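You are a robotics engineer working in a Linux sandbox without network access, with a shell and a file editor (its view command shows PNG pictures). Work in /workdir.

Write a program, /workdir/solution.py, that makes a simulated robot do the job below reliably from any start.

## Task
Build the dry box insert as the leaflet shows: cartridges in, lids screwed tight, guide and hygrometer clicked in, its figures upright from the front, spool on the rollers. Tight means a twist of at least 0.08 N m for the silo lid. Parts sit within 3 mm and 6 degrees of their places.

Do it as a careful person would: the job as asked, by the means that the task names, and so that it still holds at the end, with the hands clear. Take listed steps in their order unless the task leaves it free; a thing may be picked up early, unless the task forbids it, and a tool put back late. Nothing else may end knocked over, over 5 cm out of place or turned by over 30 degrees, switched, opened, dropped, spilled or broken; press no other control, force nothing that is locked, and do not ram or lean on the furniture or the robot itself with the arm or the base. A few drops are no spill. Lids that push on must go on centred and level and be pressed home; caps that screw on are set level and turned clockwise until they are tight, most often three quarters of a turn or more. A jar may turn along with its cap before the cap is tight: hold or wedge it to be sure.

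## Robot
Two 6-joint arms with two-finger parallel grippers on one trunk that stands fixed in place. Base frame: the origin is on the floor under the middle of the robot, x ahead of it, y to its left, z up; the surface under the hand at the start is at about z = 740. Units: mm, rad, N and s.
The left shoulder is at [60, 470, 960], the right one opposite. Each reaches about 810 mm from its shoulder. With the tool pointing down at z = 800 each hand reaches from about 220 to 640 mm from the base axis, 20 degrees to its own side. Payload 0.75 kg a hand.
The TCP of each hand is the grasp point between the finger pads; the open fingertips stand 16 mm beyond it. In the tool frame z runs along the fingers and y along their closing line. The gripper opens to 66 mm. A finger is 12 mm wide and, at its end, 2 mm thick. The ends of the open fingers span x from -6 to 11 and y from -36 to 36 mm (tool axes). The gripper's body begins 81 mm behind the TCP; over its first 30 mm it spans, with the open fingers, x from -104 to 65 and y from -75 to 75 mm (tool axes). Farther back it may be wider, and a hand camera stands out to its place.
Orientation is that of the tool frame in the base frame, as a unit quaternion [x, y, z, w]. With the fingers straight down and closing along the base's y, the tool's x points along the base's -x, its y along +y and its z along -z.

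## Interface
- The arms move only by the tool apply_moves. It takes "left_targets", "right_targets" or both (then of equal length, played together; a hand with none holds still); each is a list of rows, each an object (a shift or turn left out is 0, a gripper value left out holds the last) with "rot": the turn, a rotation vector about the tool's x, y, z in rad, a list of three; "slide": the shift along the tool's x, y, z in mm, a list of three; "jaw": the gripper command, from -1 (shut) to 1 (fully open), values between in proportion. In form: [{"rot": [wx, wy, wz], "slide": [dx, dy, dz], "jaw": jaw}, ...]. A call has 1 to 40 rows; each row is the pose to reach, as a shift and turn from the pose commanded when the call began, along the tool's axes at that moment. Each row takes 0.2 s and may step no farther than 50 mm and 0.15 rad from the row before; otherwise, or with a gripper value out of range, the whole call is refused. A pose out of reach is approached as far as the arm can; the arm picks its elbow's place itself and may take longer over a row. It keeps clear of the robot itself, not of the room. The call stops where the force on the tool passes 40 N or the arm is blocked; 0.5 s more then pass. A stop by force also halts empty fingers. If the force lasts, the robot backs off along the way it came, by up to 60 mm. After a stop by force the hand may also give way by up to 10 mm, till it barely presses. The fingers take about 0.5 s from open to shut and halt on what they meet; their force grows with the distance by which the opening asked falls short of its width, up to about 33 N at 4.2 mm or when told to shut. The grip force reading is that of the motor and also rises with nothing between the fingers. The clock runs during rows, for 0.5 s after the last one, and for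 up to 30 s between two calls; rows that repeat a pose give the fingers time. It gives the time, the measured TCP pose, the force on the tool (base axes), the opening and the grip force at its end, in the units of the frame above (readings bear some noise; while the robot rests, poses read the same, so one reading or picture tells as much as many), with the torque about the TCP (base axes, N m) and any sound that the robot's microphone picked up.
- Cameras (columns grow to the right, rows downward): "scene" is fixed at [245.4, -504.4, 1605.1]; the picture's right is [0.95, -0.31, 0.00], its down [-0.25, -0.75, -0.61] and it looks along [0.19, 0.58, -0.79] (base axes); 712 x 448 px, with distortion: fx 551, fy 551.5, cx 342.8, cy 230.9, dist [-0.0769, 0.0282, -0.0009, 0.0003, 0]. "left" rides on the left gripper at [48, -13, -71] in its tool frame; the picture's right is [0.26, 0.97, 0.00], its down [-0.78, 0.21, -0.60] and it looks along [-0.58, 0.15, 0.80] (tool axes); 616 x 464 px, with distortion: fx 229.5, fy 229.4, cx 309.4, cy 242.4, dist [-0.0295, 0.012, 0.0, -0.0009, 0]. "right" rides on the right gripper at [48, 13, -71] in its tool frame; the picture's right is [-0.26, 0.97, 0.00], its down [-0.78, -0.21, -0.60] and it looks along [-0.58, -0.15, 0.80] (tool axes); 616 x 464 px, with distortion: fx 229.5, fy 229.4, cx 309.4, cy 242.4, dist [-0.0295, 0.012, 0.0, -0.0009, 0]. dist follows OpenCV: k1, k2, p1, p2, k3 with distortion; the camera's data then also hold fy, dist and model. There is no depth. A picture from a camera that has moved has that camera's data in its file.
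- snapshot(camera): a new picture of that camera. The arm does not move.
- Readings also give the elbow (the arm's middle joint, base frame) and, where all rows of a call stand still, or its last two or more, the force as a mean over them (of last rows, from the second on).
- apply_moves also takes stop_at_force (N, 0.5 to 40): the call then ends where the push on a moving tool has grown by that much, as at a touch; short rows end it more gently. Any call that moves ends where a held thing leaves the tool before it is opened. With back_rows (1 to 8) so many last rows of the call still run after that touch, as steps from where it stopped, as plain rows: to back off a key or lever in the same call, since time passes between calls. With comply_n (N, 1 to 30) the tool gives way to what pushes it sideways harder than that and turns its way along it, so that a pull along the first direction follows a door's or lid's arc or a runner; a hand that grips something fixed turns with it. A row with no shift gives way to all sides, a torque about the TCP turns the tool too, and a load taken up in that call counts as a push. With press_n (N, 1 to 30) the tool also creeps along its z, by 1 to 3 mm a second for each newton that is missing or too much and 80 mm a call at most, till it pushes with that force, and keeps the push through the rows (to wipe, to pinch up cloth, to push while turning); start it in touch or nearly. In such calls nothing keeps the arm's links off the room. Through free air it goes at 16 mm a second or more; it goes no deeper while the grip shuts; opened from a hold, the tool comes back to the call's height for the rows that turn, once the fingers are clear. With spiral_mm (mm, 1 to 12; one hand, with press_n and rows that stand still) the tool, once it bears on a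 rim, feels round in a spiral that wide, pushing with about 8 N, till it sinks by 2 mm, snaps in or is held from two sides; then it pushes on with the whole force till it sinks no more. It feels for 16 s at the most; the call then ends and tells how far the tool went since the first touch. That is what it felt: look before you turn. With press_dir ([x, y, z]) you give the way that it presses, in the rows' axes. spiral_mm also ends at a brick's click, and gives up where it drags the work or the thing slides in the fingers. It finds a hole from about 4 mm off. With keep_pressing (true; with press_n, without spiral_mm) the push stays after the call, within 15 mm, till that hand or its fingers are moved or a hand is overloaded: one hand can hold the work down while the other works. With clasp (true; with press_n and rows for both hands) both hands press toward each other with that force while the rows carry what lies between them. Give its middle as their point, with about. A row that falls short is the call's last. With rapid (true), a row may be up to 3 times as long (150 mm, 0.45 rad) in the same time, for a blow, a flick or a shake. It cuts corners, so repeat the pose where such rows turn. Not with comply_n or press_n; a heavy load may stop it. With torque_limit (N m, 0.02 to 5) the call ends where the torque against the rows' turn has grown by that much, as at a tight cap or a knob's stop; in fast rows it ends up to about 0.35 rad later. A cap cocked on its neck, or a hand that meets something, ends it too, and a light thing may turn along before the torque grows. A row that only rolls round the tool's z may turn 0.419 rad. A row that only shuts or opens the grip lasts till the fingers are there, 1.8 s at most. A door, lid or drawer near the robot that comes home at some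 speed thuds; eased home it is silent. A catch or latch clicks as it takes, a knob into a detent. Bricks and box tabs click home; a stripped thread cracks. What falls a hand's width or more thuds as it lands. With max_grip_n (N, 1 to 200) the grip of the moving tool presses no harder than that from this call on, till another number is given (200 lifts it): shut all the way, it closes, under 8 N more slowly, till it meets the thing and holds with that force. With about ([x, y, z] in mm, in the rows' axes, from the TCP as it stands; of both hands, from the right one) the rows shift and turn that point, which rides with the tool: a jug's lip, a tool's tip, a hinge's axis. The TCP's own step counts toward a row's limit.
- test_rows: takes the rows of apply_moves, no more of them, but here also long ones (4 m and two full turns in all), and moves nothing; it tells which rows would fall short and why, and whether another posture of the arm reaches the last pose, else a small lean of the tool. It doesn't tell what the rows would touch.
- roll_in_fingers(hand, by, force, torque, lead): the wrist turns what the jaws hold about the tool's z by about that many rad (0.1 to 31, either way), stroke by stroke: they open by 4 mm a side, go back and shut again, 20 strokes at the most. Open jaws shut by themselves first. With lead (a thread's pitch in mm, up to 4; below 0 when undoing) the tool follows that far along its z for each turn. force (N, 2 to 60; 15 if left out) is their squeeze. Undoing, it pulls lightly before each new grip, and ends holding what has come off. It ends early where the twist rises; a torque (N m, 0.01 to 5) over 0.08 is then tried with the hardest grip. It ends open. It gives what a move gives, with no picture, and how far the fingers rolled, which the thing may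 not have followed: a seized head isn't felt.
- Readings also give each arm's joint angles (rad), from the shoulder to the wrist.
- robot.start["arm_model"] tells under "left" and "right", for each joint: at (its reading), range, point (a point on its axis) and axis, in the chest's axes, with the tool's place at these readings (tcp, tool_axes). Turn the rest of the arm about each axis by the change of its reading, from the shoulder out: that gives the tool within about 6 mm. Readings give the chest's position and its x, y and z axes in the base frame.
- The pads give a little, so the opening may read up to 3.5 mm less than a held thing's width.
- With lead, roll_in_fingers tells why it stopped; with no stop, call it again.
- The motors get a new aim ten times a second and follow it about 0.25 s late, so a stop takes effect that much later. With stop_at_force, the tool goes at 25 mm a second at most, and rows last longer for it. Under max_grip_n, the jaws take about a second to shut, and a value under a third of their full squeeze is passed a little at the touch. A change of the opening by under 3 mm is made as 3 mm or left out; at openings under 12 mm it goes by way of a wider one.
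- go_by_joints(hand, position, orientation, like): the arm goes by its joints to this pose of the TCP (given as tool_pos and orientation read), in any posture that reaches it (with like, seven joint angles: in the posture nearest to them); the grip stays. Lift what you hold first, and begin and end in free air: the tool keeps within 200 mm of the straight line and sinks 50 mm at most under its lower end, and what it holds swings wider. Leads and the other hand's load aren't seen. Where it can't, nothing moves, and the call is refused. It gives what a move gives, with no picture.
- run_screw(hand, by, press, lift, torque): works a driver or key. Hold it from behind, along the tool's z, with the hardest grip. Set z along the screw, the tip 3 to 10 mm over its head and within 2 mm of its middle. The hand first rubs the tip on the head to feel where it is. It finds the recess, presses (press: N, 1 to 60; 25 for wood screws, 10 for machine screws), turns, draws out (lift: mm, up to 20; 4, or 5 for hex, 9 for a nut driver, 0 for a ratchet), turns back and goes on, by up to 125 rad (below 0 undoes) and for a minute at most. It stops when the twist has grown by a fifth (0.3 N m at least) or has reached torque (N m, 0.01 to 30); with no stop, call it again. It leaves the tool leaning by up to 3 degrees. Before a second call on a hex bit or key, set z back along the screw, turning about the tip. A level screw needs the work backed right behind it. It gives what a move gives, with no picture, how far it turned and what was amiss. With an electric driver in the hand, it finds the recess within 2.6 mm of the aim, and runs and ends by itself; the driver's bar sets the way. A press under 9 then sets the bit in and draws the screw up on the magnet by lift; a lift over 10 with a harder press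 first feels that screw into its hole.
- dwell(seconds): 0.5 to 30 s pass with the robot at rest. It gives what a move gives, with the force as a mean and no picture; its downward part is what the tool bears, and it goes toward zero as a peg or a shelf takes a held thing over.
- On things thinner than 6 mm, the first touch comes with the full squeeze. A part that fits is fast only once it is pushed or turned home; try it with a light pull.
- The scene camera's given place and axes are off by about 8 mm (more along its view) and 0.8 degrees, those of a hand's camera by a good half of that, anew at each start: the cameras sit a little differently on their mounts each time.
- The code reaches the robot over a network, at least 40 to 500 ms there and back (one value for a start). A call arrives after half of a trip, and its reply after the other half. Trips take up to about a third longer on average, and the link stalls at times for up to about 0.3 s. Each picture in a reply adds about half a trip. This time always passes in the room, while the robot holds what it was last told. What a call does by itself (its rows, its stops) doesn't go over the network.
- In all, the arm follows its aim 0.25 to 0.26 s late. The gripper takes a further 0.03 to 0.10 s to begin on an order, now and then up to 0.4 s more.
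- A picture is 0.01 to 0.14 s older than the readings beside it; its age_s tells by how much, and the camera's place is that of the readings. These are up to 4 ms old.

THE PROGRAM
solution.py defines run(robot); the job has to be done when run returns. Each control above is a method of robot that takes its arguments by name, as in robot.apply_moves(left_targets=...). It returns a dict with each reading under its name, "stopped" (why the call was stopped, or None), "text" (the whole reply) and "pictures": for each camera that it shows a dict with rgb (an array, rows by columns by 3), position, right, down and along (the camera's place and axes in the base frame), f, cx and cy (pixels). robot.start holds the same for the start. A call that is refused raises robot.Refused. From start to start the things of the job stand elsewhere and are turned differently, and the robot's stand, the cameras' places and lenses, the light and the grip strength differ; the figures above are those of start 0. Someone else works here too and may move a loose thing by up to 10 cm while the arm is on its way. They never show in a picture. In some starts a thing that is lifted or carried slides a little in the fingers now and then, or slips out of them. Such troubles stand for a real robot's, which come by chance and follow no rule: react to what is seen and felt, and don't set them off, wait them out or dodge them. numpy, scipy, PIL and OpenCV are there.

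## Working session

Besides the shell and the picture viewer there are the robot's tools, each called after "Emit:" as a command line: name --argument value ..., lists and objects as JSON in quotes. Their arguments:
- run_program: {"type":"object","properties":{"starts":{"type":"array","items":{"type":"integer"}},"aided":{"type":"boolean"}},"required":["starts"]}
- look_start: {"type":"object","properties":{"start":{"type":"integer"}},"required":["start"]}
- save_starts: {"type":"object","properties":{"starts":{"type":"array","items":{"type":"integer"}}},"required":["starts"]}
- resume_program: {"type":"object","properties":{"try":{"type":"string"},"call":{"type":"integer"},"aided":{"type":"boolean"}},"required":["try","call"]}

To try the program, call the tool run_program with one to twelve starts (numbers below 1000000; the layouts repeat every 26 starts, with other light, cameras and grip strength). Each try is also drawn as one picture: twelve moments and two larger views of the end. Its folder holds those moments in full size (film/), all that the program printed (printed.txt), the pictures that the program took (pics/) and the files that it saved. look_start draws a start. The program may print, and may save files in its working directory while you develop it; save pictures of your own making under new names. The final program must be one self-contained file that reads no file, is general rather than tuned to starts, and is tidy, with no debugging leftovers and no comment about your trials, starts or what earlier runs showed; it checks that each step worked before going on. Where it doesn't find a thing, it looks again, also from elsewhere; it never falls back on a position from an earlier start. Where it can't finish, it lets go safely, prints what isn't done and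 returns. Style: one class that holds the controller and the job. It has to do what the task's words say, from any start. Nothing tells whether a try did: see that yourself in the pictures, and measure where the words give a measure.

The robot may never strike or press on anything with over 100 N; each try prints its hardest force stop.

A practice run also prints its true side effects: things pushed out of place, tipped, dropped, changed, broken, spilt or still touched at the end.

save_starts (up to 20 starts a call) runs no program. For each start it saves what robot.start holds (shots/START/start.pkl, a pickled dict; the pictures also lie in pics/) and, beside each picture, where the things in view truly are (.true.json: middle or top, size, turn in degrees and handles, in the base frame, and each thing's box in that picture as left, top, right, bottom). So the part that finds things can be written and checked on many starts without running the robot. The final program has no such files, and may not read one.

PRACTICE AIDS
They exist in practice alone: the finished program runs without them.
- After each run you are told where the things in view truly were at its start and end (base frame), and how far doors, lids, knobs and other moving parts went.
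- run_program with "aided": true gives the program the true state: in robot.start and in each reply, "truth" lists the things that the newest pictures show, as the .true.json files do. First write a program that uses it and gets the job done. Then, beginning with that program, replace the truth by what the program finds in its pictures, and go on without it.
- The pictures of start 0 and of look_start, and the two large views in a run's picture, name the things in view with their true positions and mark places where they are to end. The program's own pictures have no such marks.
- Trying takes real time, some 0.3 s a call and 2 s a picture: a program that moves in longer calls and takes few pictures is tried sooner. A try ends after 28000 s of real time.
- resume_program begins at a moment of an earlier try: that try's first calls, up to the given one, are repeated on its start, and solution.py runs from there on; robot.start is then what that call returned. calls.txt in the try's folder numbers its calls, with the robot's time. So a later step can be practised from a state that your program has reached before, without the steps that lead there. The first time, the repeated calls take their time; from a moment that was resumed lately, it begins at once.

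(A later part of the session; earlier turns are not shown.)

```bash
cd /workdir && cat src/p_pick.py src/q_fit.py src/r_job.py
```

```text
    # ------------------------------------------------------------ taking and setting down

    def choose_landing(self, hand, thing, held, goals):
        """The cost and the pose of the easiest tool pose that brings a held thing to one of these goals."""
        spec = KINDS[thing.kind]
        options, points = [(np.inf, None)], hand_points(spec.width + 10)
        for tool in [tool for goal in goals for tool in landings(thing.kind, held, goal)]:
            cost = self.effort(hand, tool) + 0.03 * (self.chassis() - tool)[:3, 3] @ tool[:3, 0]
            if cost < min(one[0] for one in options):
                room = self.room(carry(tool, points) + spec.unfast * EZ, [thing])
                options.append((cost + 0.3 * max(6 - room, 0) ** 2 if room > -2 else np.inf, tool))
        return min(options, key=lambda one: one[0])

    def open_grasps(self, hand, thing):
        """The grasps on a thing that the hand can get to, each with a cost, the cheapest first."""
        options, points = [], hand_points(KINDS[thing.kind].wide)
        for tool, cost in grasps(thing.kind, thing.place):
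            cost += self.effort(hand, tool)
            if cost < np.inf and self.effort(hand, tool @ pose((0, 0, -60)), REACH + 15) < np.inf:
                swept = np.vstack([carry(tool, points - back * EZ) for back in (0, 15, 40)])
                room = self.room(swept, [thing])
                if room > 0:
                    options.append((cost + 0.15 * max(12 - room, 0) ** 2, tool))
        return sorted(options, key=lambda one: one[0])

    def choose_grasp(self, hand, thing, goal=None):
        """The cost and the pose of the easiest grasp on a thing; with a goal, of one in which it can be taken there."""
        best = np.inf, None
        if goal is not None and toppled(thing.kind, thing.place):
            return best
        for cost, tool in self.open_grasps(hand, thing):
            if cost - 5 >= best[0] or goal is not None and thing.kind == "lid" and tool[2, 2] > -0.999:
                continue
            if goal is not None:
                cost += self.choose_landing(hand, thing, inverse(tool) @ thing.place, [goal])[0]
            if cost < best[0]:
                best = cost, tool
        return best

    def over(self, hand, kind, held, goal):
        """The tool pose nearest to the present one at which a part, held like this, is at its goal."""
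        return align(kind, self.tool(hand) @ held, goal) @ inverse(held)

    def pick(self, hand, thing, grasp):
        """Looks again on the way to a grasp, grips and lifts. Tells whether the thing came along."""
        spec, held = KINDS[thing.kind], inverse(grasp) @ thing.place
        points = hand_points(spec.wide)
        enough = min(self.room(carry(grasp, points), [thing]) - 1.5, 4)
        self.use(hand)
        self.travel(hand, grasp @ pose((0, 0, -85)))
        self.grip(hand, spec.wide)
        for back in (40, 0):
            view = self.look(hand)
            if not self.see(view, thing):
                return self.lose(hand, thing)
            self.see_neighbours(view, thing)
            planned, grasp = grasp, self.over(hand, thing.kind, held, thing.place)
            if apart(planned, grasp) > 20 or self.room(carry(grasp, points), [thing]) < enough:
                return False
            self.move(hand, grasp @ pose((0, 0, -back)), speed=0.6)
        self.see(self.look(hand), thing, 2.0, 0.03)
        if not self.grab(hand, thing):
            return False
        lifted = pose(30 * EZ) @ self.tool(hand)
        self.move(hand, lifted, speed=0.6, free=spec.weight < 1)
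        if self.tool(hand)[2, 3] < lifted[2, 3] - 15:
            self.heave(hand)
        return True

    def grab(self, hand, thing):
        """Shuts the fingers on a thing, or backs off if they don't meet it. Tells whether they hold it."""
        arm, spec = self.arms[hand], KINDS[thing.kind]
        if abs(self.grip(hand, 0) - grip_width(thing.kind, inverse(self.tool(hand)) @ thing.place)) > 5:
            self.grip(hand, spec.wide)
            self.move(hand, self.tool(hand) @ pose((0, 0, -85)))
            return False
        arm.load, arm.weight, thing.state = thing, spec.weight, "held"
        arm.held = squared(thing.kind, inverse(self.tool(hand)) @ thing.place)
        return True

    def heave(self, hand):
        """For a load farther out than the shoulder can raise it: the wrist tips it out of its holder,
        and the arm swings it aside and draws it in over the table."""
        arm, start = self.arms[hand], self.tool(hand)
        shoulder, reach = arm.points[1], wrist_reach(arm, start)
        inward = -unit(reach * (1, 1, 0))
        tipped = pivot(shoulder + reach, 0.16 * unit(np.cross(start[:3, 2], EZ))) @ start
        drawn_in = carry(pose(80 * inward) @ start, self.hand_and_load(hand))
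        aside = max((pivot(shoulder, EZ * angle) for angle in (-0.19, 0.19)),
                    key=lambda turn: min(self.room(carry(turn, drawn_in)), 5) - 0.01 * (turn @ start)[0, 3])
        for target in (tipped, aside @ tipped):
            self.move(hand, target, speed=0.4, free=False)
        for way in range(20, 160, 20):
            self.move(hand, aside @ pose(way * inward) @ tipped, speed=0.2, free=False)
            self.note(self.robot.dwell(seconds=2))
            if way > 50 and self.tool(hand)[2, 3] > tipped[2, 3] - 12:
                return
        raise RuntimeError(f"the {arm.load.kind} doesn't rise")

    def lose(self, hand, thing):
        """A thing isn't where it was believed to be: looks for it, first round there."""
        self.forget(thing)
        self.search(hand, {thing.kind: self.wanted(thing.kind)}, [thing.place[:3, 3]])
        return False

    def take(self, kind, seat):
        """Gets a part of this kind into its hand, held so that it can go to its seat.
        One that lies on the chassis goes first; one that can't be gripped so is first stood where it can."""
        hand = KINDS[kind].hand
        for _ in range(8):
            self.search(hand, {kind: 1})
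            strays = [one for one in self.having("loose", kind) if self.on_chassis(one.place)]
            for taker, goal in ((hand, self.chassis() @ seat), (hand, None), (HANDS[hand == "left"], None)):
                options = [(*self.choose_grasp(taker, one, goal), one) for one in strays or self.having("loose", kind)]
                _, grasp, thing = min(options, key=lambda one: one[0], default=(np.inf, None, None))
                if grasp is not None:
                    break
            else:
                self.things = [one for one in self.things if one.kind != kind or one.state != "loose"]
                raise RuntimeError(f"no {kind} is to be had")
            if self.pick(taker, thing, grasp):
                if goal is not None:
                    return
                self.set_down(taker)
        raise RuntimeError(f"the {kind} doesn't come into the fingers")

    def let_go(self, hand):
        arm = self.arms[hand]
        thing = arm.load
        thing.place, thing.state = self.tool(hand) @ arm.held, "loose"
        arm.load, arm.weight = None, 0.0
        opening, away = (66, -self.tool(hand)[:3, 2]) if thing.kind == "spool" else (KINDS[thing.kind].width + 14, EZ)
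        self.grip(hand, opening)
        self.move(hand, pose(70 * away) @ self.tool(hand), speed=0.7)
        return thing

    def free_spots(self, hand, thing):
        """Spots on the table, the best first, that this hand reaches and where a thing can be taken from above."""
        spots = np.mgrid[260:640:15.0, -600:600:15.0, TABLE:TABLE + 1].reshape(3, -1).T
        gaps = np.min([np.hypot(*(spots[:, :2] - (x, y)).T) - radius for x, y, radius in self.discs(thing)]
                      + [plate_gaps(*carry(inverse(self.chassis()), spots)[:, :2].T)], 0) - KINDS[thing.kind].radius
        cost = np.linalg.norm(spots - thing.place[:3, 3], axis=1) + 10 * np.maximum(55 - gaps, 0)
        for one, reach in ((KINDS[thing.kind].hand, 565), (hand, 690)):
            cost += 30 * np.maximum(np.hypot(*(spots - self.arms[one].points[1])[:, :2].T) - reach, 0)
        return spots[np.argsort(cost)[:60]]

    def set_down(self, hand):
        arm = self.arms[hand]
        kind = arm.load.kind
        yaws = ALL_ROUND if KINDS[kind].turns > 1 else (0,)
        for spot in self.free_spots(hand, arm.load):
            goals = [flat(*spot, yaw) @ KINDS[kind].stance for yaw in yaws]
            tool = self.choose_landing(hand, arm.load, arm.held, goals)[1]
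            if tool is not None:
                goal = flat(*spot, 0) @ pose((0, 0, KINDS[kind].stance[2, 3]), (tool @ arm.held)[:3, :3])
                self.travel(hand, pose(25 * EZ) @ tool)
                self.see_load(self.look(hand))
                self.move(hand, self.over(hand, kind, arm.held, pose(-EZ) @ goal), speed=0.5, push=5.0)
                thing = self.let_go(hand)
                thing.place = pose(-KINDS[kind].perch * EZ) @ standing(kind, thing.place)
                return
        raise RuntimeError(f"there is no room to set the {kind} down")

    # ------------------------------------------------------------ putting the parts in

    def height(self, hand, seat):
        """How high the held thing is over its seat."""
        return (self.tool(hand) @ self.arms[hand].held - self.chassis() @ seat)[2, 3]

    def lower(self, hand, seat, height, **options):
        """Takes the held thing to a height over its seat, unless it has clicked in. Tells whether it got there."""
        arm = self.arms[hand]
        goal = pose(height * EZ) @ self.chassis() @ seat
        if not self.joined:
            self.move(hand, self.over(hand, arm.load.kind, arm.held, goal), speed=0.5, free=False, **options)
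        return self.height(hand, seat) < height + 4.5

    def landing(self, hand, seat):
        arm = self.arms[hand]
        tool = self.choose_landing(hand, arm.load, arm.held, [self.chassis() @ seat])[1]
        if tool is None:
            raise RuntimeError(f"the {arm.load.kind} can't reach its seat as it is held")
        return tool

    def hover(self, hand, seat):
        """Brings the held thing just over the mouth of its seat, by sight."""
        arm = self.arms[hand]
        mouth = KINDS[arm.load.kind].mouth
        for _ in range(4):
            self.travel(hand, pose((mouth + 35) * EZ) @ self.landing(hand, seat))
            for height in (mouth + 8, None):
                if self.joined:
                    return
                if not self.check_chassis(hand):
                    break
                goal = self.over(hand, arm.load.kind, arm.held, self.chassis() @ seat)
                if np.linalg.norm(gap(goal, self.tool(hand))[3:]) > 0.15 or beside(goal, self.tool(hand)) > 20:
                    break
                if height is None:
                    return
                self.move(hand, pose(height * EZ) @ goal, speed=0.5)
        raise RuntimeError(f"the {arm.load.kind} can't be brought over its seat")

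    def press(self, hand, force, **options):
        down = -self.tool(hand)[2, :3]
        self.send(hand, [self.arms[hand].aim] * 6, press_n=force, press_dir=down.tolist(), **options)

    def insert(self, hand, seat):
        """Puts the held thing into its seat and lets go of it."""
        kind = self.arms[hand].load.kind
        spec = KINDS[kind]
        for _ in range(3):
            self.hover(hand, seat)
            if self.lower(hand, seat, spec.mouth - 7):
                self.lower(hand, seat, spec.unfast, push=3.0)
            if not self.joined and self.height(hand, seat) > spec.unfast + (1.7 if kind == "lid" else 4.5):
                self.press(hand, 8, spiral_mm=4)
            if self.joined or self.height(hand, seat) < spec.unfast + 4.5:
                if kind == "guide":
                    self.click(hand)
                self.let_go(hand)
                return
            self.lower(hand, seat, spec.mouth + 20)
            self.put_chassis(self.chassis(), 5, 0.04)
        raise RuntimeError(f"the {kind} doesn't go into its seat")

    def see_spool(self, hand, spool, seat=None):
        """Fits the spool and the chassis in one picture; with a seat, the spool is taken to rest at its height."""
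        view = self.look(hand)
        state, spool.state = spool.state, "loose"
        seen = self.find_chassis(view)
        if seat is not None:
            spool.place = align("spool", spool.place, self.chassis() @ seat)
        seen = seen and self.see(view, spool, play=(4 if seat is None else 0.2, 0.03))
        spool.state = state
        if not seen:
            raise RuntimeError("the spool and the chassis don't show together")

    def lay_spool(self, hand, seat):
        """Lays the spool on the middle of the rollers while the other hand's camera watches from the side."""
        arm, watcher = self.arms[hand], HANDS[hand == "left"]
        spool, aim, middle = arm.load, seat, carry(self.chassis(), (0, 0, 60))
        self.travel(hand, pose(30 * EZ) @ self.landing(hand, seat))
        self.see_load(self.look(hand))
        turn = wrap(2 * (self.state[32] + 2.5 - heading(middle - self.arms[watcher].points[1]))) / 2
        tool = self.viewpoint(watcher, middle, 290, np.degrees(turn))
        if tool is not None:
            self.travel(watcher, tool)
        for tries_left in (2, 1, 0):
            for height in (12, 4, 0.5):
                spool.place = self.tool(hand) @ arm.held
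                self.see_spool(watcher, spool)
                arm.held = inverse(self.tool(hand)) @ spool.place
                self.lower(hand, aim, height)
            if tries_left and self.height(hand, seat) > 2.8:
                continue
            grasp = self.tool(hand)
            self.let_go(hand)
            self.see_spool(watcher, spool, seat)
            aside = (inverse(self.chassis()) @ spool.place)[1, 3]
            if abs(aside) < 1.8 or not tries_left:
                return
            aim = pose(-np.sign(aside) * EY) @ seat
            for back in (40, 0):
                self.move(hand, grasp @ pose((0, 0, -back)), speed=0.5)
            if not self.grab(hand, spool):
                return

    def sits(self, hand, thing, seat, height):
        """Looks, from several sides if need be, whether a thing is in its seat and at most this high over it.
        If it isn't, it is known as loose where it was last seen."""
        allowed = 0.1 if self.joined else 0.05 if thing.kind == "hygrometer" else 0.07
        self.put_chassis(self.chassis(), 6, 0.06)
        sighting = thing.place
        for turn in (None, 0, 50, -50, 20):
            middle = carry(self.chassis(), seat[:3, 3])
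            view = self.look(hand) if turn is None else self.look_at(hand, middle, 260, turn, 30)
            thing.state, thing.seat = "seated", seat
            self.place_seated()
            if not self.find_chassis(view):
                self.seek_chassis(hand)
                continue
            goal = pose(height / 2 * EZ) @ self.chassis() @ seat
            thing.state, thing.place = "loose", goal
            if self.see(view, thing, 3, 0.1, (3, 0.04), share=0.66):
                sighting, off = thing.place, (thing.place - goal)[:3, 3]
                askew = np.linalg.norm(gap(align(thing.kind, sighting, goal), sighting)[3:])
                if np.hypot(*off[:2]) < 4 and off[2] < height / 2 + 4 and askew < allowed:
                    thing.state = "seated"
                    self.place_seated()
                    return True
        thing.state, thing.place = "loose", sighting
        return False

    def take_back(self, hand, seat):
        """Lifts the step's part off the chassis where it lies askew, or looks for it if it is gone."""
        thing, self.part = self.part, None
        grasp = self.choose_grasp(hand, thing, self.chassis() @ seat)[1]
        if grasp is None:
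            self.lose(hand, thing)
        elif self.pick(hand, thing, grasp):
            self.part = thing

    # ------------------------------------------------------------ making them fast

    def click(self, hand):
        """Presses harder and harder until something snaps in."""
        for force in (14, 18, 22, 26, 30):
            if not self.joined:
                self.press(hand, force)

    def tamp(self, hand, thing):
        """Pushes a seated thing home with the tips of the shut fingers."""
        top = carry(thing.place, (0, 0, self.forms[thing.kind]["edges"][:, 2].max() + 3))
        options = [(cost + self.effort(hand, tool) + abs(gap(self.tool(hand), tool)[5]), tool)
                   for tool, cost in grasps_from_above(top, ALL_ROUND, (0, 10, 20), pad=np.array([3.5, 0, 16]))]
        tool = min(options, key=lambda one: one[0])[1]
        self.travel(hand, pose(40 * EZ) @ tool)
        self.grip(hand, 0)
        self.move(hand, tool, speed=0.5)
        self.click(hand)
        self.move(hand, pose(70 * EZ) @ self.tool(hand))
        self.grip(hand, 66)
        if not self.joined:
            raise RuntimeError(f"the {thing.kind} hasn't clicked in")

    def twist(self, hand):
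        """The torque with which what the hand grips resists being turned clockwise."""
        arm = self.arms[hand]
        return -np.dot(self.reply[hand + "_wrist_torque"], forward(arm, arm.joints)[0][:3, 2])

    def wound_back(self, hand, point):
        """The tool pose that grips a lid at this point with a whole stroke of the wrist ahead."""
        yaw = heading(point - self.arms[hand].points[1])
        roll = self.joints(hand, pose(point, pointing(yaw)))[5]
        return pose(point, pointing(yaw + roll + STROKE / 2)) @ pose(-LID_PAD)

    def tighten(self, hand):
        """Turns on in small steps, pressing the chassis to the table. Tells whether the lid is tight."""
        start, twists = self.tool(hand), []
        for angle in np.arange(0, 0.4, 0.02):
            self.follow(hand, [start @ flat(0, 0, 0, angle)], push=14.0, free=False)
            twists.append(self.twist(hand))
            if twists[-1] > 3 * TIGHT:
                break
            if len(twists) > 6 and np.mean(twists[-4:]) < 1.4 * TIGHT:
                return False
        return True

    def screw(self, hand, lid):
        """Turns a lid that lies on its silo clockwise, stroke by stroke, until it is tight.
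        The hand bears down all the while, so that the table keeps the chassis from turning along."""
        arm, spec, turned, limit, stopped = self.arms[hand], KINDS["lid"], 0.0, 0.11, True
        for _ in range(8):
            if stopped:
                self.travel(hand, self.wound_back(hand, carry(lid.place, (0, 0, 70))))
                self.grip(hand, spec.wide)
                if not self.check_chassis(hand):
                    continue
            height = GRIP_HEIGHTS["lid"] + max(spec.unfast - LEAD * turned, 0)
            start = self.wound_back(hand, carry(lid.place, height * EZ))
            self.move(hand, start, speed=0.8, free=False)
            if abs(self.grip(hand, 0) - spec.width) > 5:
                break
            self.joined, first = True, arm.joints[5]
            self.follow(hand, [start] * 2, push=9.0, free=False)
            stroke = [start @ flat(0, 0, LEAD * angle, angle) for angle in np.arange(0.06, STROKE, 0.06)]
            stopped = self.follow(hand, stroke, push=9.0, free=False, torque_limit=limit)
            tight = stopped and self.tighten(hand)
            turned += arm.joints[5] - first
            self.grip(hand, spec.width + 14)
            if stopped:
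                self.move(hand, pose(70 * EZ) @ self.tool(hand), speed=0.7)
                limit = min(limit + 0.015, 0.15)
            if tight:
                return
        raise RuntimeError("the lid doesn't get tight")

    # ------------------------------------------------------------ the job

    def get_ready(self):
        """Learns the errors of both arms and their cameras from the chassis, and finds the parts."""
        for hand, side in zip(HANDS, (1, -1)):
            self.use(hand)
            self.park(hand)
            self.grip(hand, 66)
            for turn in (0, 30, -30):
                if self.find_mount(hand):
                    break
                self.look_at(hand, (400, 480 * side), 330, turn, 0)
            self.seek_chassis(hand)
            for view in ((310, 0, 0), (300, -45, 20), (300, 45, 20), (320, 0, 40)):
                self.find_chassis(self.look_at(hand, self.state[30:32], *view))
            self.search(hand, {kind: self.wanted(kind) for kind, spec in KINDS.items() if spec.hand == hand},
                        [(x, y * side) for x, y in LOOKOUTS[:2]])
        self.holders = [(*one.place[:2, 3], 48) for one in self.having("loose") if KINDS[one.kind].perch]
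        self.stand_chassis()

    def recover(self, keep=False):
        """Gets the hands clear and empty after a setback; with keep, the step's part stays in the fingers."""
        for hand, arm in self.arms.items():
            thing = arm.load
            if slipped(arm):
                thing.place, thing.state, arm.load, arm.weight = self.tool(hand) @ arm.held, "loose", None, 0.0
                # Right over its seat it may have fallen in.
                if beside(thing.place, self.chassis() @ self.steps[0][1]) > 20:
                    self.part = None
            elif thing and thing is self.part and self.joined:
                self.let_go(hand)
                continue
            if not arm.load:
                self.grip(hand, max(arm.opening + 14, 40))
            self.move(hand, pose(max(900 - self.tool(hand)[2, 3], 0) * EZ) @ self.tool(hand), speed=0.6)
            if thing and not arm.load and thing is not self.part:
                self.lose(hand, thing)
            elif arm.load and not (keep and thing is self.part):
                self.part = None
                self.set_down(hand)

    def build(self, kind, seat):
        """One step of the leaflet. A step that is begun again goes on from where its part has got to."""
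        spec = KINDS[kind]
        hand, arm = spec.hand, self.arms[spec.hand]
        if self.part is None:
            if self.spare(kind, seat, self.chassis()) < 0 or apart(self.stood, self.chassis()) > 35:
                self.stand_chassis()
            self.take(kind, seat)
            self.part, self.joined = arm.load, False
        if arm.load:
            (self.lay_spool if kind == "spool" else self.insert)(hand, seat)
        if not self.sits("right" if kind == "spool" else hand, self.part, seat, spec.unfast):
            if not self.joined:
                self.take_back(hand, seat)
            raise RuntimeError(f"the {kind} isn't in its seat")
        if kind == "lid" or kind in ("hygrometer", "guide") and not self.joined:
            if self.spare(kind, seat, self.chassis()) < -5:
                self.stand_chassis()
            self.use(hand)
            (self.screw if kind == "lid" else self.tamp)(hand, self.part)
            if not self.sits(hand, self.part, seat, 0):
                raise RuntimeError(f"the {kind} isn't home")
        self.part = None

    def work(self):
        while self.steps and self.setbacks < 6:
            try:
                if self.setbacks:
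                    self.recover(keep=self.setbacks % 2 == 1)
                if self.stood is None:
                    self.get_ready()
                self.build(*self.steps[0])
                self.steps, self.setbacks = self.steps[1:], 0
            except (RuntimeError, ValueError, self.robot.Refused) as trouble:
                print(f"Setback: {trouble}.")
                self.setbacks += 1
        try:
            if self.setbacks:
                self.recover()
            for hand in HANDS:
                self.park(hand)
        except (RuntimeError, ValueError, self.robot.Refused) as trouble:
            print(f"The hands are not clear: {trouble}.")
        print("Not done: " + ", ".join(kind for kind, _ in self.steps) + "." if self.steps else "The insert is built.")


def run(robot):
    Builder(robot).work()
```

```bash
cd /workdir && cat src/d_parts.py && cat t_lie.py t_lie2.py x/drop2.py
```

```text
# ---------------------------------------------------------------- the parts, in mm
# The chassis has its origin on the table between the silos, the guide's socket toward -x and its
# front toward -y. Round parts have their axis along z.

SILO_X, SILO_TOP, PLATE_TOP = 99.0, 43.8, 4.0
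LEAD = 3.0 / (2 * np.pi)
RING_Y, RING_TOP, DISPLAY = -68.0, 12.0, 20.0
SOCKET_X, SOCKET_TOP = -146.0, 17.0
POCKET_X, POCKET_TOP = 40.0, 27.1
REST_X = -58.0
# The corners of a finger in the tool's axes, with y counted from its gripping face, and the point that grips.
FINGER = np.array([(-0.94, -0.58, 16), (8.44, -0.48, 16), (8.44, 1.63, 16), (-21, 4.89, -40), (15.95, 16.37, -20),
                   (19, 3, -20), (-27, 7, -60), (-20, 45, -60), (30, 7, -50), (27, 45, -45), (21, 22, -22)])
PAD, LID_PAD = np.array([[3.0, 0.0, 8.0], [0.9, 0.0, 8.0]])


def chassis_shape():
    edges, tubes = [], []
    blocks = [block((-157, 120), (-42, 42), (0, PLATE_TOP)), block((-28, 28), (-94, 0), (0, PLATE_TOP))]
    straights = [((-149, 41.9), (112, 41.9), EY, 70), ((-149, -41.9), (-58, -41.9), -EY, 26),
                 ((58, -41.9), (112, -41.9), -EY, 16), ((-160, -31), (-160, 31), -EX, 20),
                 ((123, -31), (123, 31), EX, 20), ((-28, -48), (-28, -87), -EX, 12),
                 ((28, -48), (28, -87), EX, 12), ((-19, -96), (19, -96), -EY, 12)]
    corners = [(112.2, 31.1, 10.8, 0), (-149.2, 31.1, 10.8, 90), (-149.2, -31.1, 10.8, 180),
               (112.2, -31.1, 10.8, 270), (-19.3, -87.3, 8.7, 180), (19.3, -87.3, 8.7, 270)]
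    for z, up, outline, crease in ((4.3, 1, BLUISH, LIGHT), (0, -1, -LIGHT, NONE)):
        edges += [line((*a, z), (*b, z), n, EZ * up, out, outline, crease) for a, b, out, n in straights]
        edges += [arc((x, y, z), r, 5, up, 1, outline, crease, (a, a + 90)) for x, y, r, a in corners]
    for side in (-1, 1):
        rim = (side * SILO_X, 0, SILO_TOP)
        edges += [arc(rim, 15.35, 48, 1, -1, LIGHT, LIGHT), arc(rim, 18.5, 48, 1, 1, PALE, LIGHT)]
        tubes.append((side * SILO_X, 0, 15.35, 19.5, 0, SILO_TOP))
        for end in (-1, 1):
            walls = [((-16, 16), (38.9, 41), (12, 1)), ((-16, -13.7), (29.2, 38.9), (1, 3)),
                     ((13.7, 16), (29.2, 38.9), (1, 3))]
            for xs, ys, counts in walls:
                xs, ys = np.add(xs, side * POCKET_X), sorted(np.multiply(ys, end))
                edges.append(oblong(*xs, *ys, POCKET_TOP, counts, 1, LIGHT, LIGHT))
                blocks.append(block(xs, ys, (0, POCKET_TOP)))
        blocks += [block((SOCKET_X + side * 6.3, SOCKET_X + side * 9.4), (-13.4, 13.4), (0, 15.4)),
                   block((SOCKET_X - 9.4, SOCKET_X + 9.4), (side * 10.3, side * 13.4), (0, 15.4))]
    edges += [arc((0, RING_Y, RING_TOP), 22.24, 60, 1, -1, LIGHT, LIGHT),
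              arc((0, RING_Y, RING_TOP), 24.44, 60, 1, 1, LIGHT, LIGHT),
              oblong(SOCKET_X - 9.4, SOCKET_X + 9.4, -13.4, 13.4, SOCKET_TOP, (7, 10), 1, LIGHT, LIGHT),
              oblong(SOCKET_X - 6.3, SOCKET_X + 6.3, -10.3, 10.3, 15.4, (6, 9), -1, LIGHT, LIGHT)]
    tubes.append((0, RING_Y, 22.2, 24.4, 0, RING_TOP))
    return shape(edges, tubes, blocks)


def cartridge_shape():
    return shape([arc((0, 0, 54), 14.8, 48, 1, 1, GREY), arc((0, 0, 50), 14.6, 48, -1, 1, -ORANGE),
                  arc((0, 0, 4.5), 14.3, 48, -1, 1, ORANGE)],
                 [(0, 0, 0, 13.8, 0, 50), (0, 0, 0, 14.7, 50, 54)], sides=[(0, 0, 14.55, 6, 44, 14, ORANGE)])


def lid_shape():
    return shape([arc((0, 0, 27.2), 22.55, 72, 1, 1, BLUE, LIGHT / 2), arc((0, 0, 1), 22.8, 72, -1, 1, BLUE)],
                 [(0, 0, 0, 22.4, 1, 27.2)], sides=[(0, 0, 23.1, 2, 25, 12, BLUE)])


def hygrometer_shape():
    return shape([arc((0, 0, 19.6), 19.5, 60, 1, 1, -LIGHT), arc((0, 0, 0.7), 20.1, 60, -1, 1, -LIGHT),
                  oblong(-15.1, 15.1, -9.15, 9.15, DISPLAY, (20, 12), 1, LIGHT, LIGHT)],
                 [(0, 0, 0, 19.8, 0, 19)], sides=[(0, 0, 20.15, 1, 19, 10, -LIGHT)])


def roller_shape():
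    edges, tubes, sides = [], [(0, 0, 0, 11, -35.8, 35.8)], [(0, 0, 11.15, -24.5, 24.5, 24, PALE)]
    for end in (-1, 1):
        edges += [arc((0, 0, end * 27.9), 15.1, 48, end, 1, PALE), arc((0, 0, end * 25.5), 15.1, 48, -end, 1, PALE),
                  arc((0, 0, end * 36), 8.1, 24, end, 1, -LIGHT, -LIGHT),
                  arc((0, 0, end * 36), 10.8, 36, end, 1, LIGHT)]
        flange = sorted((end * 25.5, end * 27.9))
        tubes.append((0, 0, 0, 15.1, *flange))
        sides.append((0, 0, 15.1, *flange, 2, PALE))
    return shape(edges, tubes, sides=sides)


def spool_shape():
    edges, tubes = [], [(0, 0, 26, 59.3, -22.15, 22.15)]
    for end in (-1, 1):
        edges += [arc((0, 0, end * 22.15), 70.1, 120, end, 1, -LIGHT),
                  arc((0, 0, end * 19.2), 70.1, 120, -end, 1, -LIGHT),
                  arc((0, 0, end * 22.3), 47.6, 72, end, 1, LIGHT, LIGHT),
                  arc((0, 0, end * 22.3), 33.75, 60, end, -1, LIGHT, LIGHT),
                  arc((0, 0, end * 18.7), 60.3, 90, end, 1, PURPLE, PURPLE)]
        tubes.append((0, 0, 26, 70.1, *sorted((end * 19.2, end * 22.15))))
    return shape(edges, tubes, sides=[(0, 0, 60.3, -19.2, 19.2, 12, PURPLE)])


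def guide_shape(foot=22.0):
    """The guide, as it shows from this height up."""
    edges, corners = [], [block((-5.94, 5.94), (-9.75, 9.75), (0,))]
    for side in (-1, 1):
        face = pose((side * 5.94, 0, 72.25), [[0, 0, side], [side, 0, 0], [0, 1, 0]])
        edges += [turned(arc((0, 0, 0), 9.75, 16, 1, 1, GREEN, NONE, (0, 180)), face),
                  turned(arc((0, -0.5, 0.6), 5, 18, 1, 1, ORANGE / 2, ORANGE / 2), face)]
        edges += [line((side * 5.94, y * 9.75, foot), (side * 5.94, y * 9.75, 72.25), int(36 - foot / 2),
                       side * EX, y * EY, GREEN) for y in (-1, 1)]
        if not foot:
            edges.append(line((side * 5.94, -9.75, 0), (side * 5.94, 9.75, 0), 20, side * EX, -EZ, GREEN))
    for angle in np.radians(np.arange(0, 181, 20)):
        before, out, after = (rot(EX * (angle + step)) @ EY for step in (-0.175, 0, 0.175))
        ends = [72.25 * EZ + 9.75 * out + x * EX for x in (-5.94, 5.94)]
        edges.append(line(*ends, 6, before, after, GREEN))
        corners.append(ends)
    return shape(edges, blocks=[np.vstack(corners)])


def rest_shape():
    """The holder in which the rollers and the guide are handed out, with the guide toward -x."""
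    top = oblong(-80, 80, -40, 40, 4, (40, 20), 1, -LIGHT)
    cradles = [block((x - 16, x + 16), (side * 29, side * 36), (0, 21)) for x in (-5, 50) for side in (-1, 1)]
    return shape([top, turned(top, pose(4 * EZ, rot(np.pi * EX)))],
                 blocks=[block((REST_X - 10, REST_X + 10), (-14, 14), (0, 16)), *cradles])


def fingers_shape(opening):
    """Both fingers, in the tool's axes."""
    edges, blocks = [], []
    for side in (-1, 1):
        p = (FINGER + (0, opening / 2, 0)) * (1, side, 1)
        for a, b, count, faces in ((p[0], p[3], 40, (-side * EY, -EX)), (p[0], p[1], 8, (-side * EY, EZ)),
                                   (p[2], 0.2 * p[2] + 0.8 * p[4], 32, (EX, side * EY + EZ))):
            along = unit(b - a)
            edges.append(line(a, b, count, *[unit(n - along * (along @ n)) for n in faces], -LIGHT, -LIGHT))
        blocks.append(p)
    return shape(edges), shape([np.zeros((0, 15))], blocks=blocks)


def hand_points(opening):
    """Points on the outside of the gripper, in the tool's axes."""
    slices = [(16, -1, 8.5, 2), (4, -5, 12, 7), (-8, -9, 15, 12), (-20, -13, 20, 20), (-33, -18, 24, 33),
              (-45, -22, 28, 43), (-62, -27, 30, 43)]
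    finger = np.vstack([block((x0, (x0 + x1) / 2, x1), (0, y / 2, y), (z,)) for z, x0, x1, y in slices])
    finger = finger + (0, opening / 2, 0)
    return np.vstack([finger, finger * (1, -1, 1), block((-30, 0, 30), np.linspace(-75, 75, 7), (-81, -111)),
                      block(np.linspace(-104, 65, 8), (-35, 0, 35), (-81, -115, -150)),
                      block((-35, 0, 35), (-35, 0, 35), (-190, -230))])


SHAPES = {"chassis": chassis_shape, "roller": roller_shape, "cartridge": cartridge_shape, "lid": lid_shape,
          "hygrometer": hygrometer_shape, "guide": guide_shape, "held guide": lambda: guide_shape(0.0),
          "spool": spool_shape, "rest": rest_shape}
from dev import *
# collect views that show a toppled cartridge/guide
out=[]
for run in sorted(glob.glob('runs/035*')+glob.glob('runs/036*'))+glob.glob('runs/032_start113'):
    V=pickle.load(open(run+'/log.pkl','rb'))['views']; n=0
    for v in V:
        for t in v['truth']:
            if t['name'] in('desiccant cartridge','filament guide') and 45<t['tilt']<120 and not v['held'] and n<14:
                p=carry(inverse(v['cam']),np.array(t['centre'])); px=project(v,p)
                if 0<p[2] and np.linalg.norm(p)<450 and 30<px[0]<586 and 30<px[1]<434: out.append((run,v,t,px)); n+=1
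pickle.dump(out,open('v/lie.pkl','wb')); print(len(out)); print(out[0][2]); print(out[-1][2])
ims=[]; last=None
for run,v,t,px in out:
    k=[r for r,*_ in out].count(run)
    if [i for i in ims if i[0]==run].__len__()>=3: continue
    im=cv2.copyMakeBorder(cv2.imdecode(v['jpg'],1)[...,::-1].copy(),45,45,45,45,0); x,y=px.astype(int)
    ims.append((run,cv2.resize(im[y:y+90,x:x+90],None,fx=2,fy=2,interpolation=cv2.INTER_CUBIC)))
cv2.imwrite('v/a.png',mont([i[1] for i in ims],8))
import pickle,numpy as np,cv2,sys,time
from types import SimpleNamespace
import glob
exec(''.join(open(f).read() for f in sorted(glob.glob('src/*.py'))))
np.set_printoptions(precision=1,suppress=True)
b=Builder.__new__(Builder); b.forms={k:m() for k,m in SHAPES.items()}; b.setbacks=1; b.steps=[(k,None) for k in KINDS for _ in range(2)]
res={}
for run,v,t,px in pickle.load(open('v/lie.pkl','rb')):
    v=dict(v); v['image']=cv2.imdecode(v['jpg'],1).astype(np.float32); v['cover']=[(fingers_shape(v['opening'])[1],inverse(v['mount']),1.5)]
    kind='guide' if 'guide' in t['name'] else 'cartridge'
    b.camera=lambda view:view['cam']; b.things=[SimpleNamespace(kind=k,place=P,state=s) for k,P,s in v['things'] if k!=kind or s=='seated']
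    t0=time.time(); P=b.spot(v,kind); c=np.array(t['centre']); h=27 if kind=='cartridge' else 41
    near=[p for p in P if np.linalg.norm(carry(p,h*EZ)-c)<30]
    ghosts=[p for p in P if min(np.linalg.norm(carry(p,h*EZ)-np.array(u['centre'])) for u in v['truth'])>30]
    res.setdefault(run[5:]+kind[:1],[]).append(('%.0f/%.0f/%.0f'%(np.linalg.norm(carry(near[0],h*EZ)-c),np.degrees(np.arccos(near[0][2,2])),np.degrees(heading(near[0][:3,2]))%(180 if h==27 else 360))+('' if h==27 else 'N' if abs(near[0][2,1])>.7 else 'B') if near else '-')+'G'*len(ghosts))
for r,l in res.items(): print(r,' '.join(l))
print(time.time()-t0)
# fault injection: lets carried parts fall while the hand moves, to exercise the recovery code
DROP_KINDS={'cartridge':2,'lid':1,'hygrometer':1,'guide':1}
_send=Dev.send; PLAN={}; RNG=[None]
_grab=Dev.grab
def grab(s,hand,thing):
    if RNG[0] is None: RNG[0]=np.random.default_rng(int(abs(s.robot.start['left_tool_pos'][0])*100))
    ok=_grab(s,hand,thing); PLAN.clear()
    if ok and DROP_KINDS.get(thing.kind,0)>0 and s.setbacks==0:
        PLAN.update(call=RNG[0].choice([1,1,1,1,1,2]),share=RNG[0].uniform(0.08,0.95))
    return ok
Dev.grab=grab
def send(s,hand,aims,**o):
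    A=s.arms[hand]
    if PLAN and A.load and A.jaw==-1 and len(aims)>2:
        PLAN['call']-=1
        if PLAN['call']<0:
            k=int(PLAN['share']*(len(aims)-2)); PLAN.clear(); DROP_KINDS[A.load.kind]-=1; real=s.robot.apply_moves; j=(KINDS[A.load.kind].width+12)/33-1
            at=forward(A,aims[k])[0]@A.held; v=(forward(A,aims[k+1])[0]-forward(A,aims[k])[0])[:3,3]*5
            log('PRINT Slip injected',A.load.kind,short(at),'v',v.round(),'in chassis',short(inverse(s.chassis())@at))
            def fake(**kw):
                rows=kw[hand+'_targets'][:k+2]
                for r in rows[k:]: r['jaw']=j
                real(**{hand+'_targets':rows}); rep=real(**{hand+'_targets':[{'jaw':-1}]*2}); rep['stopped']='left the tool'
                s.robot.dwell(seconds=3); s.robot.snapshot(camera='scene'); C=s.chassis()
                log('PRINT Lies',[(short(P),'yaw %d tilt %d'%(t['yaw'],t['tilt']),short(inverse(C)@P)) for kk,P,t in sorted([o for o in TRUTH['now'] if o[0]==A.load.kind],key=lambda o:np.linalg.norm((o[1]-at)[:2,3]))[:2]])
                return rep
            s.robot.apply_moves=fake
            try: return _send(s,hand,aims,**o)
            finally: del s.robot.apply_moves
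    return _send(s,hand,aims,**o)
Dev.send=send
```

```bash
cd /workdir && cat src/c_fit.py src/b_shape.py; cat t_b.py ts.py
```

```text
# ---------------------------------------------------------------- pictures

def project(view, points):
    """Pixels of points given in the camera's axes."""
    z = np.maximum(points[..., 2], 1e-3)
    x, y = points[..., 0] / z, points[..., 1] / z
    k1, k2, p1, p2, k3 = view["dist"]
    r = np.minimum(x * x + y * y, 3.5)
    gain = 1 + r * (k1 + r * (k2 + r * k3))
    return np.stack([view["f"] * (x * gain + 2 * p1 * x * y + p2 * (r + 2 * x * x)) + view["cx"],
                     view["fy"] * (y * gain + p1 * (r + 2 * y * y) + 2 * p2 * x * y) + view["cy"]], -1)


def sight(view, pixels):
    """Directions, in the camera's axes, in which pixels look."""
    matrix = np.array([[view["f"], 0, view["cx"]], [0, view["fy"], view["cy"]], [0, 0, 1.0]])
    plain = cv2.undistortPoints(np.asarray(pixels, float).reshape(-1, 1, 2), matrix, view["dist"])
    return np.c_[plain.reshape(-1, 2), np.ones(len(plain))]


def sample(image, pixels):
    grid = pixels.astype(np.float32).reshape(len(pixels), -1, 2)
    values = cv2.remap(image, grid[..., 0], grid[..., 1], cv2.INTER_LINEAR, borderMode=cv2.BORDER_REPLICATE)
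    return values.reshape(pixels.shape[:-1] + image.shape[2:])


def make_view(picture):
    axes = np.array([picture["right"], picture["down"], picture["along"]], float).T
    left, _, right = np.linalg.svd(axes)
    view = {key: float(picture[key]) for key in ("f", "fy", "cx", "cy")}
    view.update(dist=np.array(picture["dist"], float), given=pose(picture["position"], left @ right), cover=[],
                image=cv2.GaussianBlur(np.asarray(picture["rgb"], np.float32), (0, 0), 0.6))
    return view


def shown_edges(view, form, place, cover=(), border=3):
    """The edges of a shape at a place (camera's axes) that show: their row numbers, points,
    directions along them and toward their high side, and colour weights."""
    eye = inverse(place)[:3, 3]
    rows = edges_from(form, eye)
    points, first, second = rows[:, :3], rows[:, 3:6], rows[:, 6:9]
    look = unit(eye - points)
    face1, face2 = (first * look).sum(1), (second * look).sum(1)
    weights = np.where(((face1 > 0) & (face2 > 0))[:, None], rows[:, 12:], rows[:, 9:12])
    high = np.where((face1 > 0)[:, None], -second, -first)
    seen = carry(place, points)
    pixels = project(view, seen)
    size = view["image"].shape[1::-1]
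    keep = (np.maximum(face1, face2) > 0.06) & weights.any(1) & (seen[:, 2] > 10)
    keep &= (pixels > border).all(1) & (pixels < np.subtract(size, border + 1)).all(1)
    index = np.flatnonzero(keep)
    index = index[~hidden(form, eye, points[index])]
    for other, other_place, swell in [*view["cover"], *cover]:
        back = inverse(other_place)
        index = index[~hidden(other, back[:3, 3], carry(back, seen[index]), swell)]
    return index, points[index], np.cross(first, second)[index], high[index], weights[index]


def edge_normals(view, place, points, along, high):
    pixels = project(view, carry(place, points))
    tangent = unit(project(view, carry(place, points + 0.1 * along)) - pixels)
    normal = np.c_[-tangent[:, 1], tangent[:, 0]]
    side = ((project(view, carry(place, points + 0.1 * high)) - pixels) * normal).sum(1)
    return pixels, normal * np.where(side < 0, -1, 1)[:, None]


def seek_edges(view, pixels, normal, weights, reach):
    """For each edge point, the offset along its normal of the likeliest step in colour, and its height."""
    offsets = np.arange(-reach - 1.5, reach + 1.6, 0.5)
    tangent = np.c_[-normal[:, 1], normal[:, 0]]
    grid = (pixels[:, None, None] + offsets[:, None, None] * normal[:, None, None]
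            + np.array([-1.0, 0.0, 1.0])[:, None] * tangent[:, None, None])
    profile = np.einsum("nosc,nc->no", sample(view["image"], grid), weights) / 3
    slope = (profile[:, 4:] + profile[:, 3:-1] - profile[:, 1:-3] - profile[:, :-4]) / 3
    offsets = offsets[2:-2]
    middle = slope[:, 1:-1]
    peaks = np.where((middle >= slope[:, :-2]) & (middle > slope[:, 2:]), np.maximum(middle, 0), 0)
    best = (np.sqrt(peaks) * np.exp(-0.5 * (offsets[1:-1] / reach) ** 2)).argmax(1)
    row = np.arange(len(best))
    before, top, after = slope[row, best], slope[row, best + 1], slope[row, best + 2]
    shift = np.clip(0.5 * (before - after) / np.minimum(before - 2 * top + after, -1e-6), -1, 1)
    return offsets[best + 1] + 0.5 * shift, peaks[row, best]


def pixel_rates(view, place, points, normal):
    """How far each edge point moves along its normal for a small step of the shape, in its own axes."""
    seen = carry(place, points)
    slant = np.c_[normal, -(normal * seen[:, :2]).sum(1) / seen[:, 2]] * (view["f"] / seen[:, 2:])
    slant = slant @ place[:3, :3]
    return np.c_[slant, np.cross(points, slant)]


def fit_shape(view, form, start, doubt, cover=(), reaches=(8, 6, 4, 3, 2, 2), prior=None):
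    """Draws a shape onto the picture's edges. doubt holds the deviations (mm, rad; in the shape's axes)
    of the prior place, or their covariance. Gives a dict: place, the share and count of the shown
    edge points that were met, and the information that they hold on a step of the shape."""
    doubt = np.asarray(doubt, float)
    stiffness = np.linalg.inv(doubt) if doubt.ndim == 2 else np.diag(1 / doubt ** 2)
    prior = start if prior is None else prior
    place = start
    for reach in reaches:
        _, points, along, high, weights = shown_edges(view, form, place, cover)
        if len(points) < 8:
            return {"place": start, "share": 0.0, "count": 0, "shown": len(points), "info": np.zeros((6, 6))}
        pixels, normal = edge_normals(view, place, points, along, high)
        offset, height = seek_edges(view, pixels, normal, weights, reach)
        found = pixels + offset[:, None] * normal
        trust = np.clip((height - 1.0) / 5.0, 0, 1)
        for scale in (0.5 * reach, 0.3 * reach, 0.2 * reach):
            miss = ((found - project(view, carry(place, points))) * normal).sum(1)
            weight = trust / (1 + (miss / max(scale, 0.6)) ** 2) ** 2
            rates = pixel_rates(view, place, points, normal)
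            info = rates.T @ (rates * weight[:, None])
            place = place @ nudge(np.linalg.solve(info + stiffness,
                                                  rates.T @ (weight * miss) + stiffness @ gap(place, prior)))
    met = (np.abs(miss) < 1.0) & (height > 2.0)
    return {"place": place, "share": float(met.mean()), "count": int(met.sum()), "shown": len(met), "info": info}


def slide_shape(view, form, place, reach, cover=()):
    """Coarse search: turns the place about the camera to where, within reach pixels, the edges agree best."""
    _, points, along, high, weights = shown_edges(view, form, place, cover)
    if len(points) < 8:
        return place, 0.0
    pick = slice(None, None, max(1, len(points) // 200))
    pixels, normal = edge_normals(view, place, points[pick], along[pick], high[pick])
    if "soft" not in view:
        view["soft"] = cv2.GaussianBlur(view["image"], (0, 0), 1.2)
    steps = np.arange(-reach, reach + 1, 2.0)
    shifts = np.stack(np.meshgrid(steps, steps), -1).reshape(-1, 2)
    at = pixels[:, None] + shifts
    rise = sample(view["soft"], at + 1.5 * normal[:, None]) - sample(view["soft"], at - 1.5 * normal[:, None])
    score = np.tanh(np.einsum("nsc,nc->ns", rise, weights[pick]) / 15).mean(0)
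    best = (score - 0.03 * (shifts ** 2).sum(1) / reach ** 2).argmax()
    a, b = unit(sight(view, [pixels.mean(0), pixels.mean(0) + shifts[best]]))
    return pose(axes=between(a, b)) @ place, float(score[best])


def share_shown(view, form, place, cover=()):
    """How much of a shape's edges is neither covered nor beyond the picture's border."""
    whole = len(shown_edges(dict(view, cover=[]), form, place, border=-1e6)[0])
    return len(shown_edges(view, form, place, cover)[0]) / max(whole, 1)

# ---------------------------------------------------------------- shapes
# A shape is a dict. Its "edges" are rows of: a point, the normals of the two faces that meet there,
# and two colour weights. The first weight is high on the part where the edge is an outline, the
# second is high on the first face where both faces show. "tubes" and "blocks" are its solids.

NONE = np.zeros(3)
LIGHT = np.ones(3) / 3
BLUISH = np.array([-0.7, 0.0, 0.7])
GREY = np.array([-0.6, 0.0, 1.0])
PALE = np.array([0.0, 0.0, 1.0])
ORANGE = np.array([1.0, -1.0, -0.1])
BLUE = np.array([-0.8, -0.2, 1.0])
PURPLE = np.array([0.4, -1.0, 0.6])
GREEN = np.array([-1.0, 1.1, -0.1])


def edge_rows(points, first, second, outline, crease):
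    points = np.asarray(points, float)
    return np.hstack([np.broadcast_to(np.asarray(v, float), points.shape)
                      for v in (points, first, second, outline, crease)])


def line(a, b, count, first, second, outline=NONE, crease=NONE):
    along = (np.arange(count)[:, None] + 0.5) / count
    return edge_rows(np.add(a, along * np.subtract(b, a)), first, second, outline, crease)


def arc(centre, radius, count, up=1, out=1, outline=NONE, crease=NONE, span=(0, 360)):
    angle = np.radians(span[0] + (span[1] - span[0]) * (np.arange(count) + 0.5) / count)
    radial = np.c_[np.cos(angle), np.sin(angle), np.zeros(count)]
    return edge_rows(np.add(centre, radius * radial), EZ * up, radial * out, outline, crease)


def oblong(x0, x1, y0, y1, z, counts, out=1, outline=NONE, crease=NONE):
    sides = (((x0, y0), (x1, y0), -EY), ((x1, y0), (x1, y1), EX),
             ((x1, y1), (x0, y1), EY), ((x0, y1), (x0, y0), -EX))
    return np.vstack([line((*a, z), (*b, z), counts[k % 2], EZ, normal * out, outline, crease)
                      for k, (a, b, normal) in enumerate(sides)])


def turned(rows, place):
    axes = place[:3, :3].T
    return np.hstack([carry(place, rows[:, :3]), rows[:, 3:6] @ axes, rows[:, 6:9] @ axes, rows[:, 9:]])


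def block(xs, ys, zs):
    return np.array([(x, y, z) for x in xs for y in ys for z in zs], float)


def shape(edges, tubes=(), blocks=(), sides=()):
    """tubes: (x, y, bore radius, radius, bottom, top), along z; blocks: corners of convex solids;
    sides: (x, y, radius, bottom, top, count, weight) of cylinders whose outline is to be used."""
    hulls = [np.unique(ConvexHull(b).equations.round(6), axis=0) for b in blocks]
    most = max([len(h) for h in hulls], default=1)
    planes = np.array([np.resize(h, (most, 4)) for h in hulls]).reshape(-1, most, 4)
    return {"edges": np.vstack(edges), "tubes": np.array(tubes, float).reshape(-1, 6),
            "blocks": list(blocks), "planes": planes, "sides": sides}


def edges_from(form, eye):
    """The shape's edge rows, with the outlines of its cylinders as seen from the eye."""
    rows = [form["edges"]]
    for x, y, radius, z0, z1, count, weight in form["sides"]:
        to_eye = eye[:2] - (x, y)
        spread = np.arccos(min(radius / max(np.linalg.norm(to_eye), 1e-6), 1.0))
        for side in (-1, 1):
            out = level(heading(to_eye) + side * spread)
            foot = np.array([x, y, 0.0]) + radius * out
            facing = side * np.cross(out, EZ)
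            rows.append(line(foot + z0 * EZ, foot + z1 * EZ, count, facing, out, weight, weight))
    return np.vstack(rows)


def distance_to(form, points):
    """How far each point is, at least, from the shape's solids."""
    gaps = [np.full(len(points), np.inf)]
    if len(form["planes"]):
        gaps.append((np.einsum("nk,bpk->nbp", points, form["planes"][..., :3]) + form["planes"][..., 3]).max(2).min(1))
    for x, y, _, radius, z0, z1 in form["tubes"]:
        gaps.append(np.max([np.hypot(*(points[:, :2] - (x, y)).T) - radius, z0 - points[:, 2], points[:, 2] - z1], 0))
    return np.min(gaps, 0)


def hidden(form, eye, points, swell=-0.3):
    """Which points lie behind the shape's solids (grown by swell), seen from the eye."""
    way = points - eye
    out = np.zeros(len(points), bool)
    with np.errstate(divide="ignore", invalid="ignore"):
        if len(form["planes"]):
            normals = form["planes"][..., :3]
            start = normals @ eye + form["planes"][..., 3] - swell
            rate = np.einsum("nk,bpk->nbp", way, normals)
            at = -start / np.where(np.abs(rate) < 1e-9, 1e-9, rate)
            enter = np.where(rate < -1e-9, at, 0).max(2)
            leave = np.where(rate < -1e-9, 1, at).min(2)
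            out |= (np.maximum(enter, 0) < np.minimum(leave, 1)).any(1)
        for x, y, bore, radius, z0, z1 in form["tubes"]:
            ends = (np.array([[z0 - swell], [z1 + swell]]) - eye[2]) / way[:, 2]
            off = eye[:2] - (x, y)
            a, b = (way[:, :2] ** 2).sum(1), way[:, :2] @ off
            root = np.sqrt(b * b - a * (off @ off - (radius + swell) ** 2))
            enter = np.maximum(np.maximum(ends.min(0), 0), (-b - root) / a)
            leave = np.minimum(np.minimum(ends.max(0), 1), (-b + root) / a)
            widest = np.maximum(*[a * t * t + 2 * b * t + off @ off for t in (enter, leave)])
            out |= (enter < leave) & (widest > max(bore - swell, 0) ** 2 * (bore > 0))
    return out

from dev import *
src=''.join(open(f).read() for f in sorted(glob.glob('src/*.py'))); exec(src)
def builder(run,i):
    """Builder as it was at view i of a logged run"""
    path=glob.glob(f'runs/{run}')[0]; n=int(path.split('start')[-1]); D=pickle.load(open(path+'/log.pkl','rb'))
    b=Builder(SimpleNamespace(start=pickle.load(open(f'shots/{n%26}/start.pkl','rb')))); b.arms=D['arms']; b.state=D['state'].copy(); v=D['views'][i]
    b.state[30:]=*v['chassis'][:2,3],heading(v['chassis'][:3,0]); b.arms[v['hand']].joints=v['joints']
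    b.things=[SimpleNamespace(kind=k,place=P,state=st,seat=inverse(v['chassis'])@P) for k,P,st in v['things']]; b.body=b.things[0]
    b.steps=b.steps[len(b.having('seated'))-1:]
    return b,D
def view(D,i):
    v=dict(D['views'][i]); v['image']=cv2.imdecode(v['jpg'],1).astype(np.float32); v['cover']=[(fingers_shape(v['opening'])[1],inverse(v['mount']),1.5)]; return v
# usage: ts.py runprefix  -> the notable lines of each trace
import sys,glob,re
for d in sorted(glob.glob(f'runs/{sys.argv[1]}*')):
    try: L=open(d+'/trace.txt').read().splitlines()
    except OSError: continue
    print('==',d[5:],' '.join(re.sub(r'\s+',' ',l[4:].replace('TRUE','')) for l in L if l.startswith('END')))
    step=''; n=0
    for l in L:
        s=re.sub(r'\s+',' ',l.strip())
        if s.startswith('BUILD'): step=s.split()[1][:4]
        if (('-> False' in s and not (s.startswith('see_chassis') and not step)) or s.startswith(('PRINT S','PRINT N','PRINT The h','HEAVE','SET_DOWN','LOSE','Trace')) or (s.startswith('press') and ' 8 ' in s)
            or (s.startswith('SAID') and 'snap' not in s and 'torque grew' not in s) or (s.startswith('DRAG') and step)):
            n+=1
            if n<=int((sys.argv+[14])[2]): print('  ',step,s[:150])
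```

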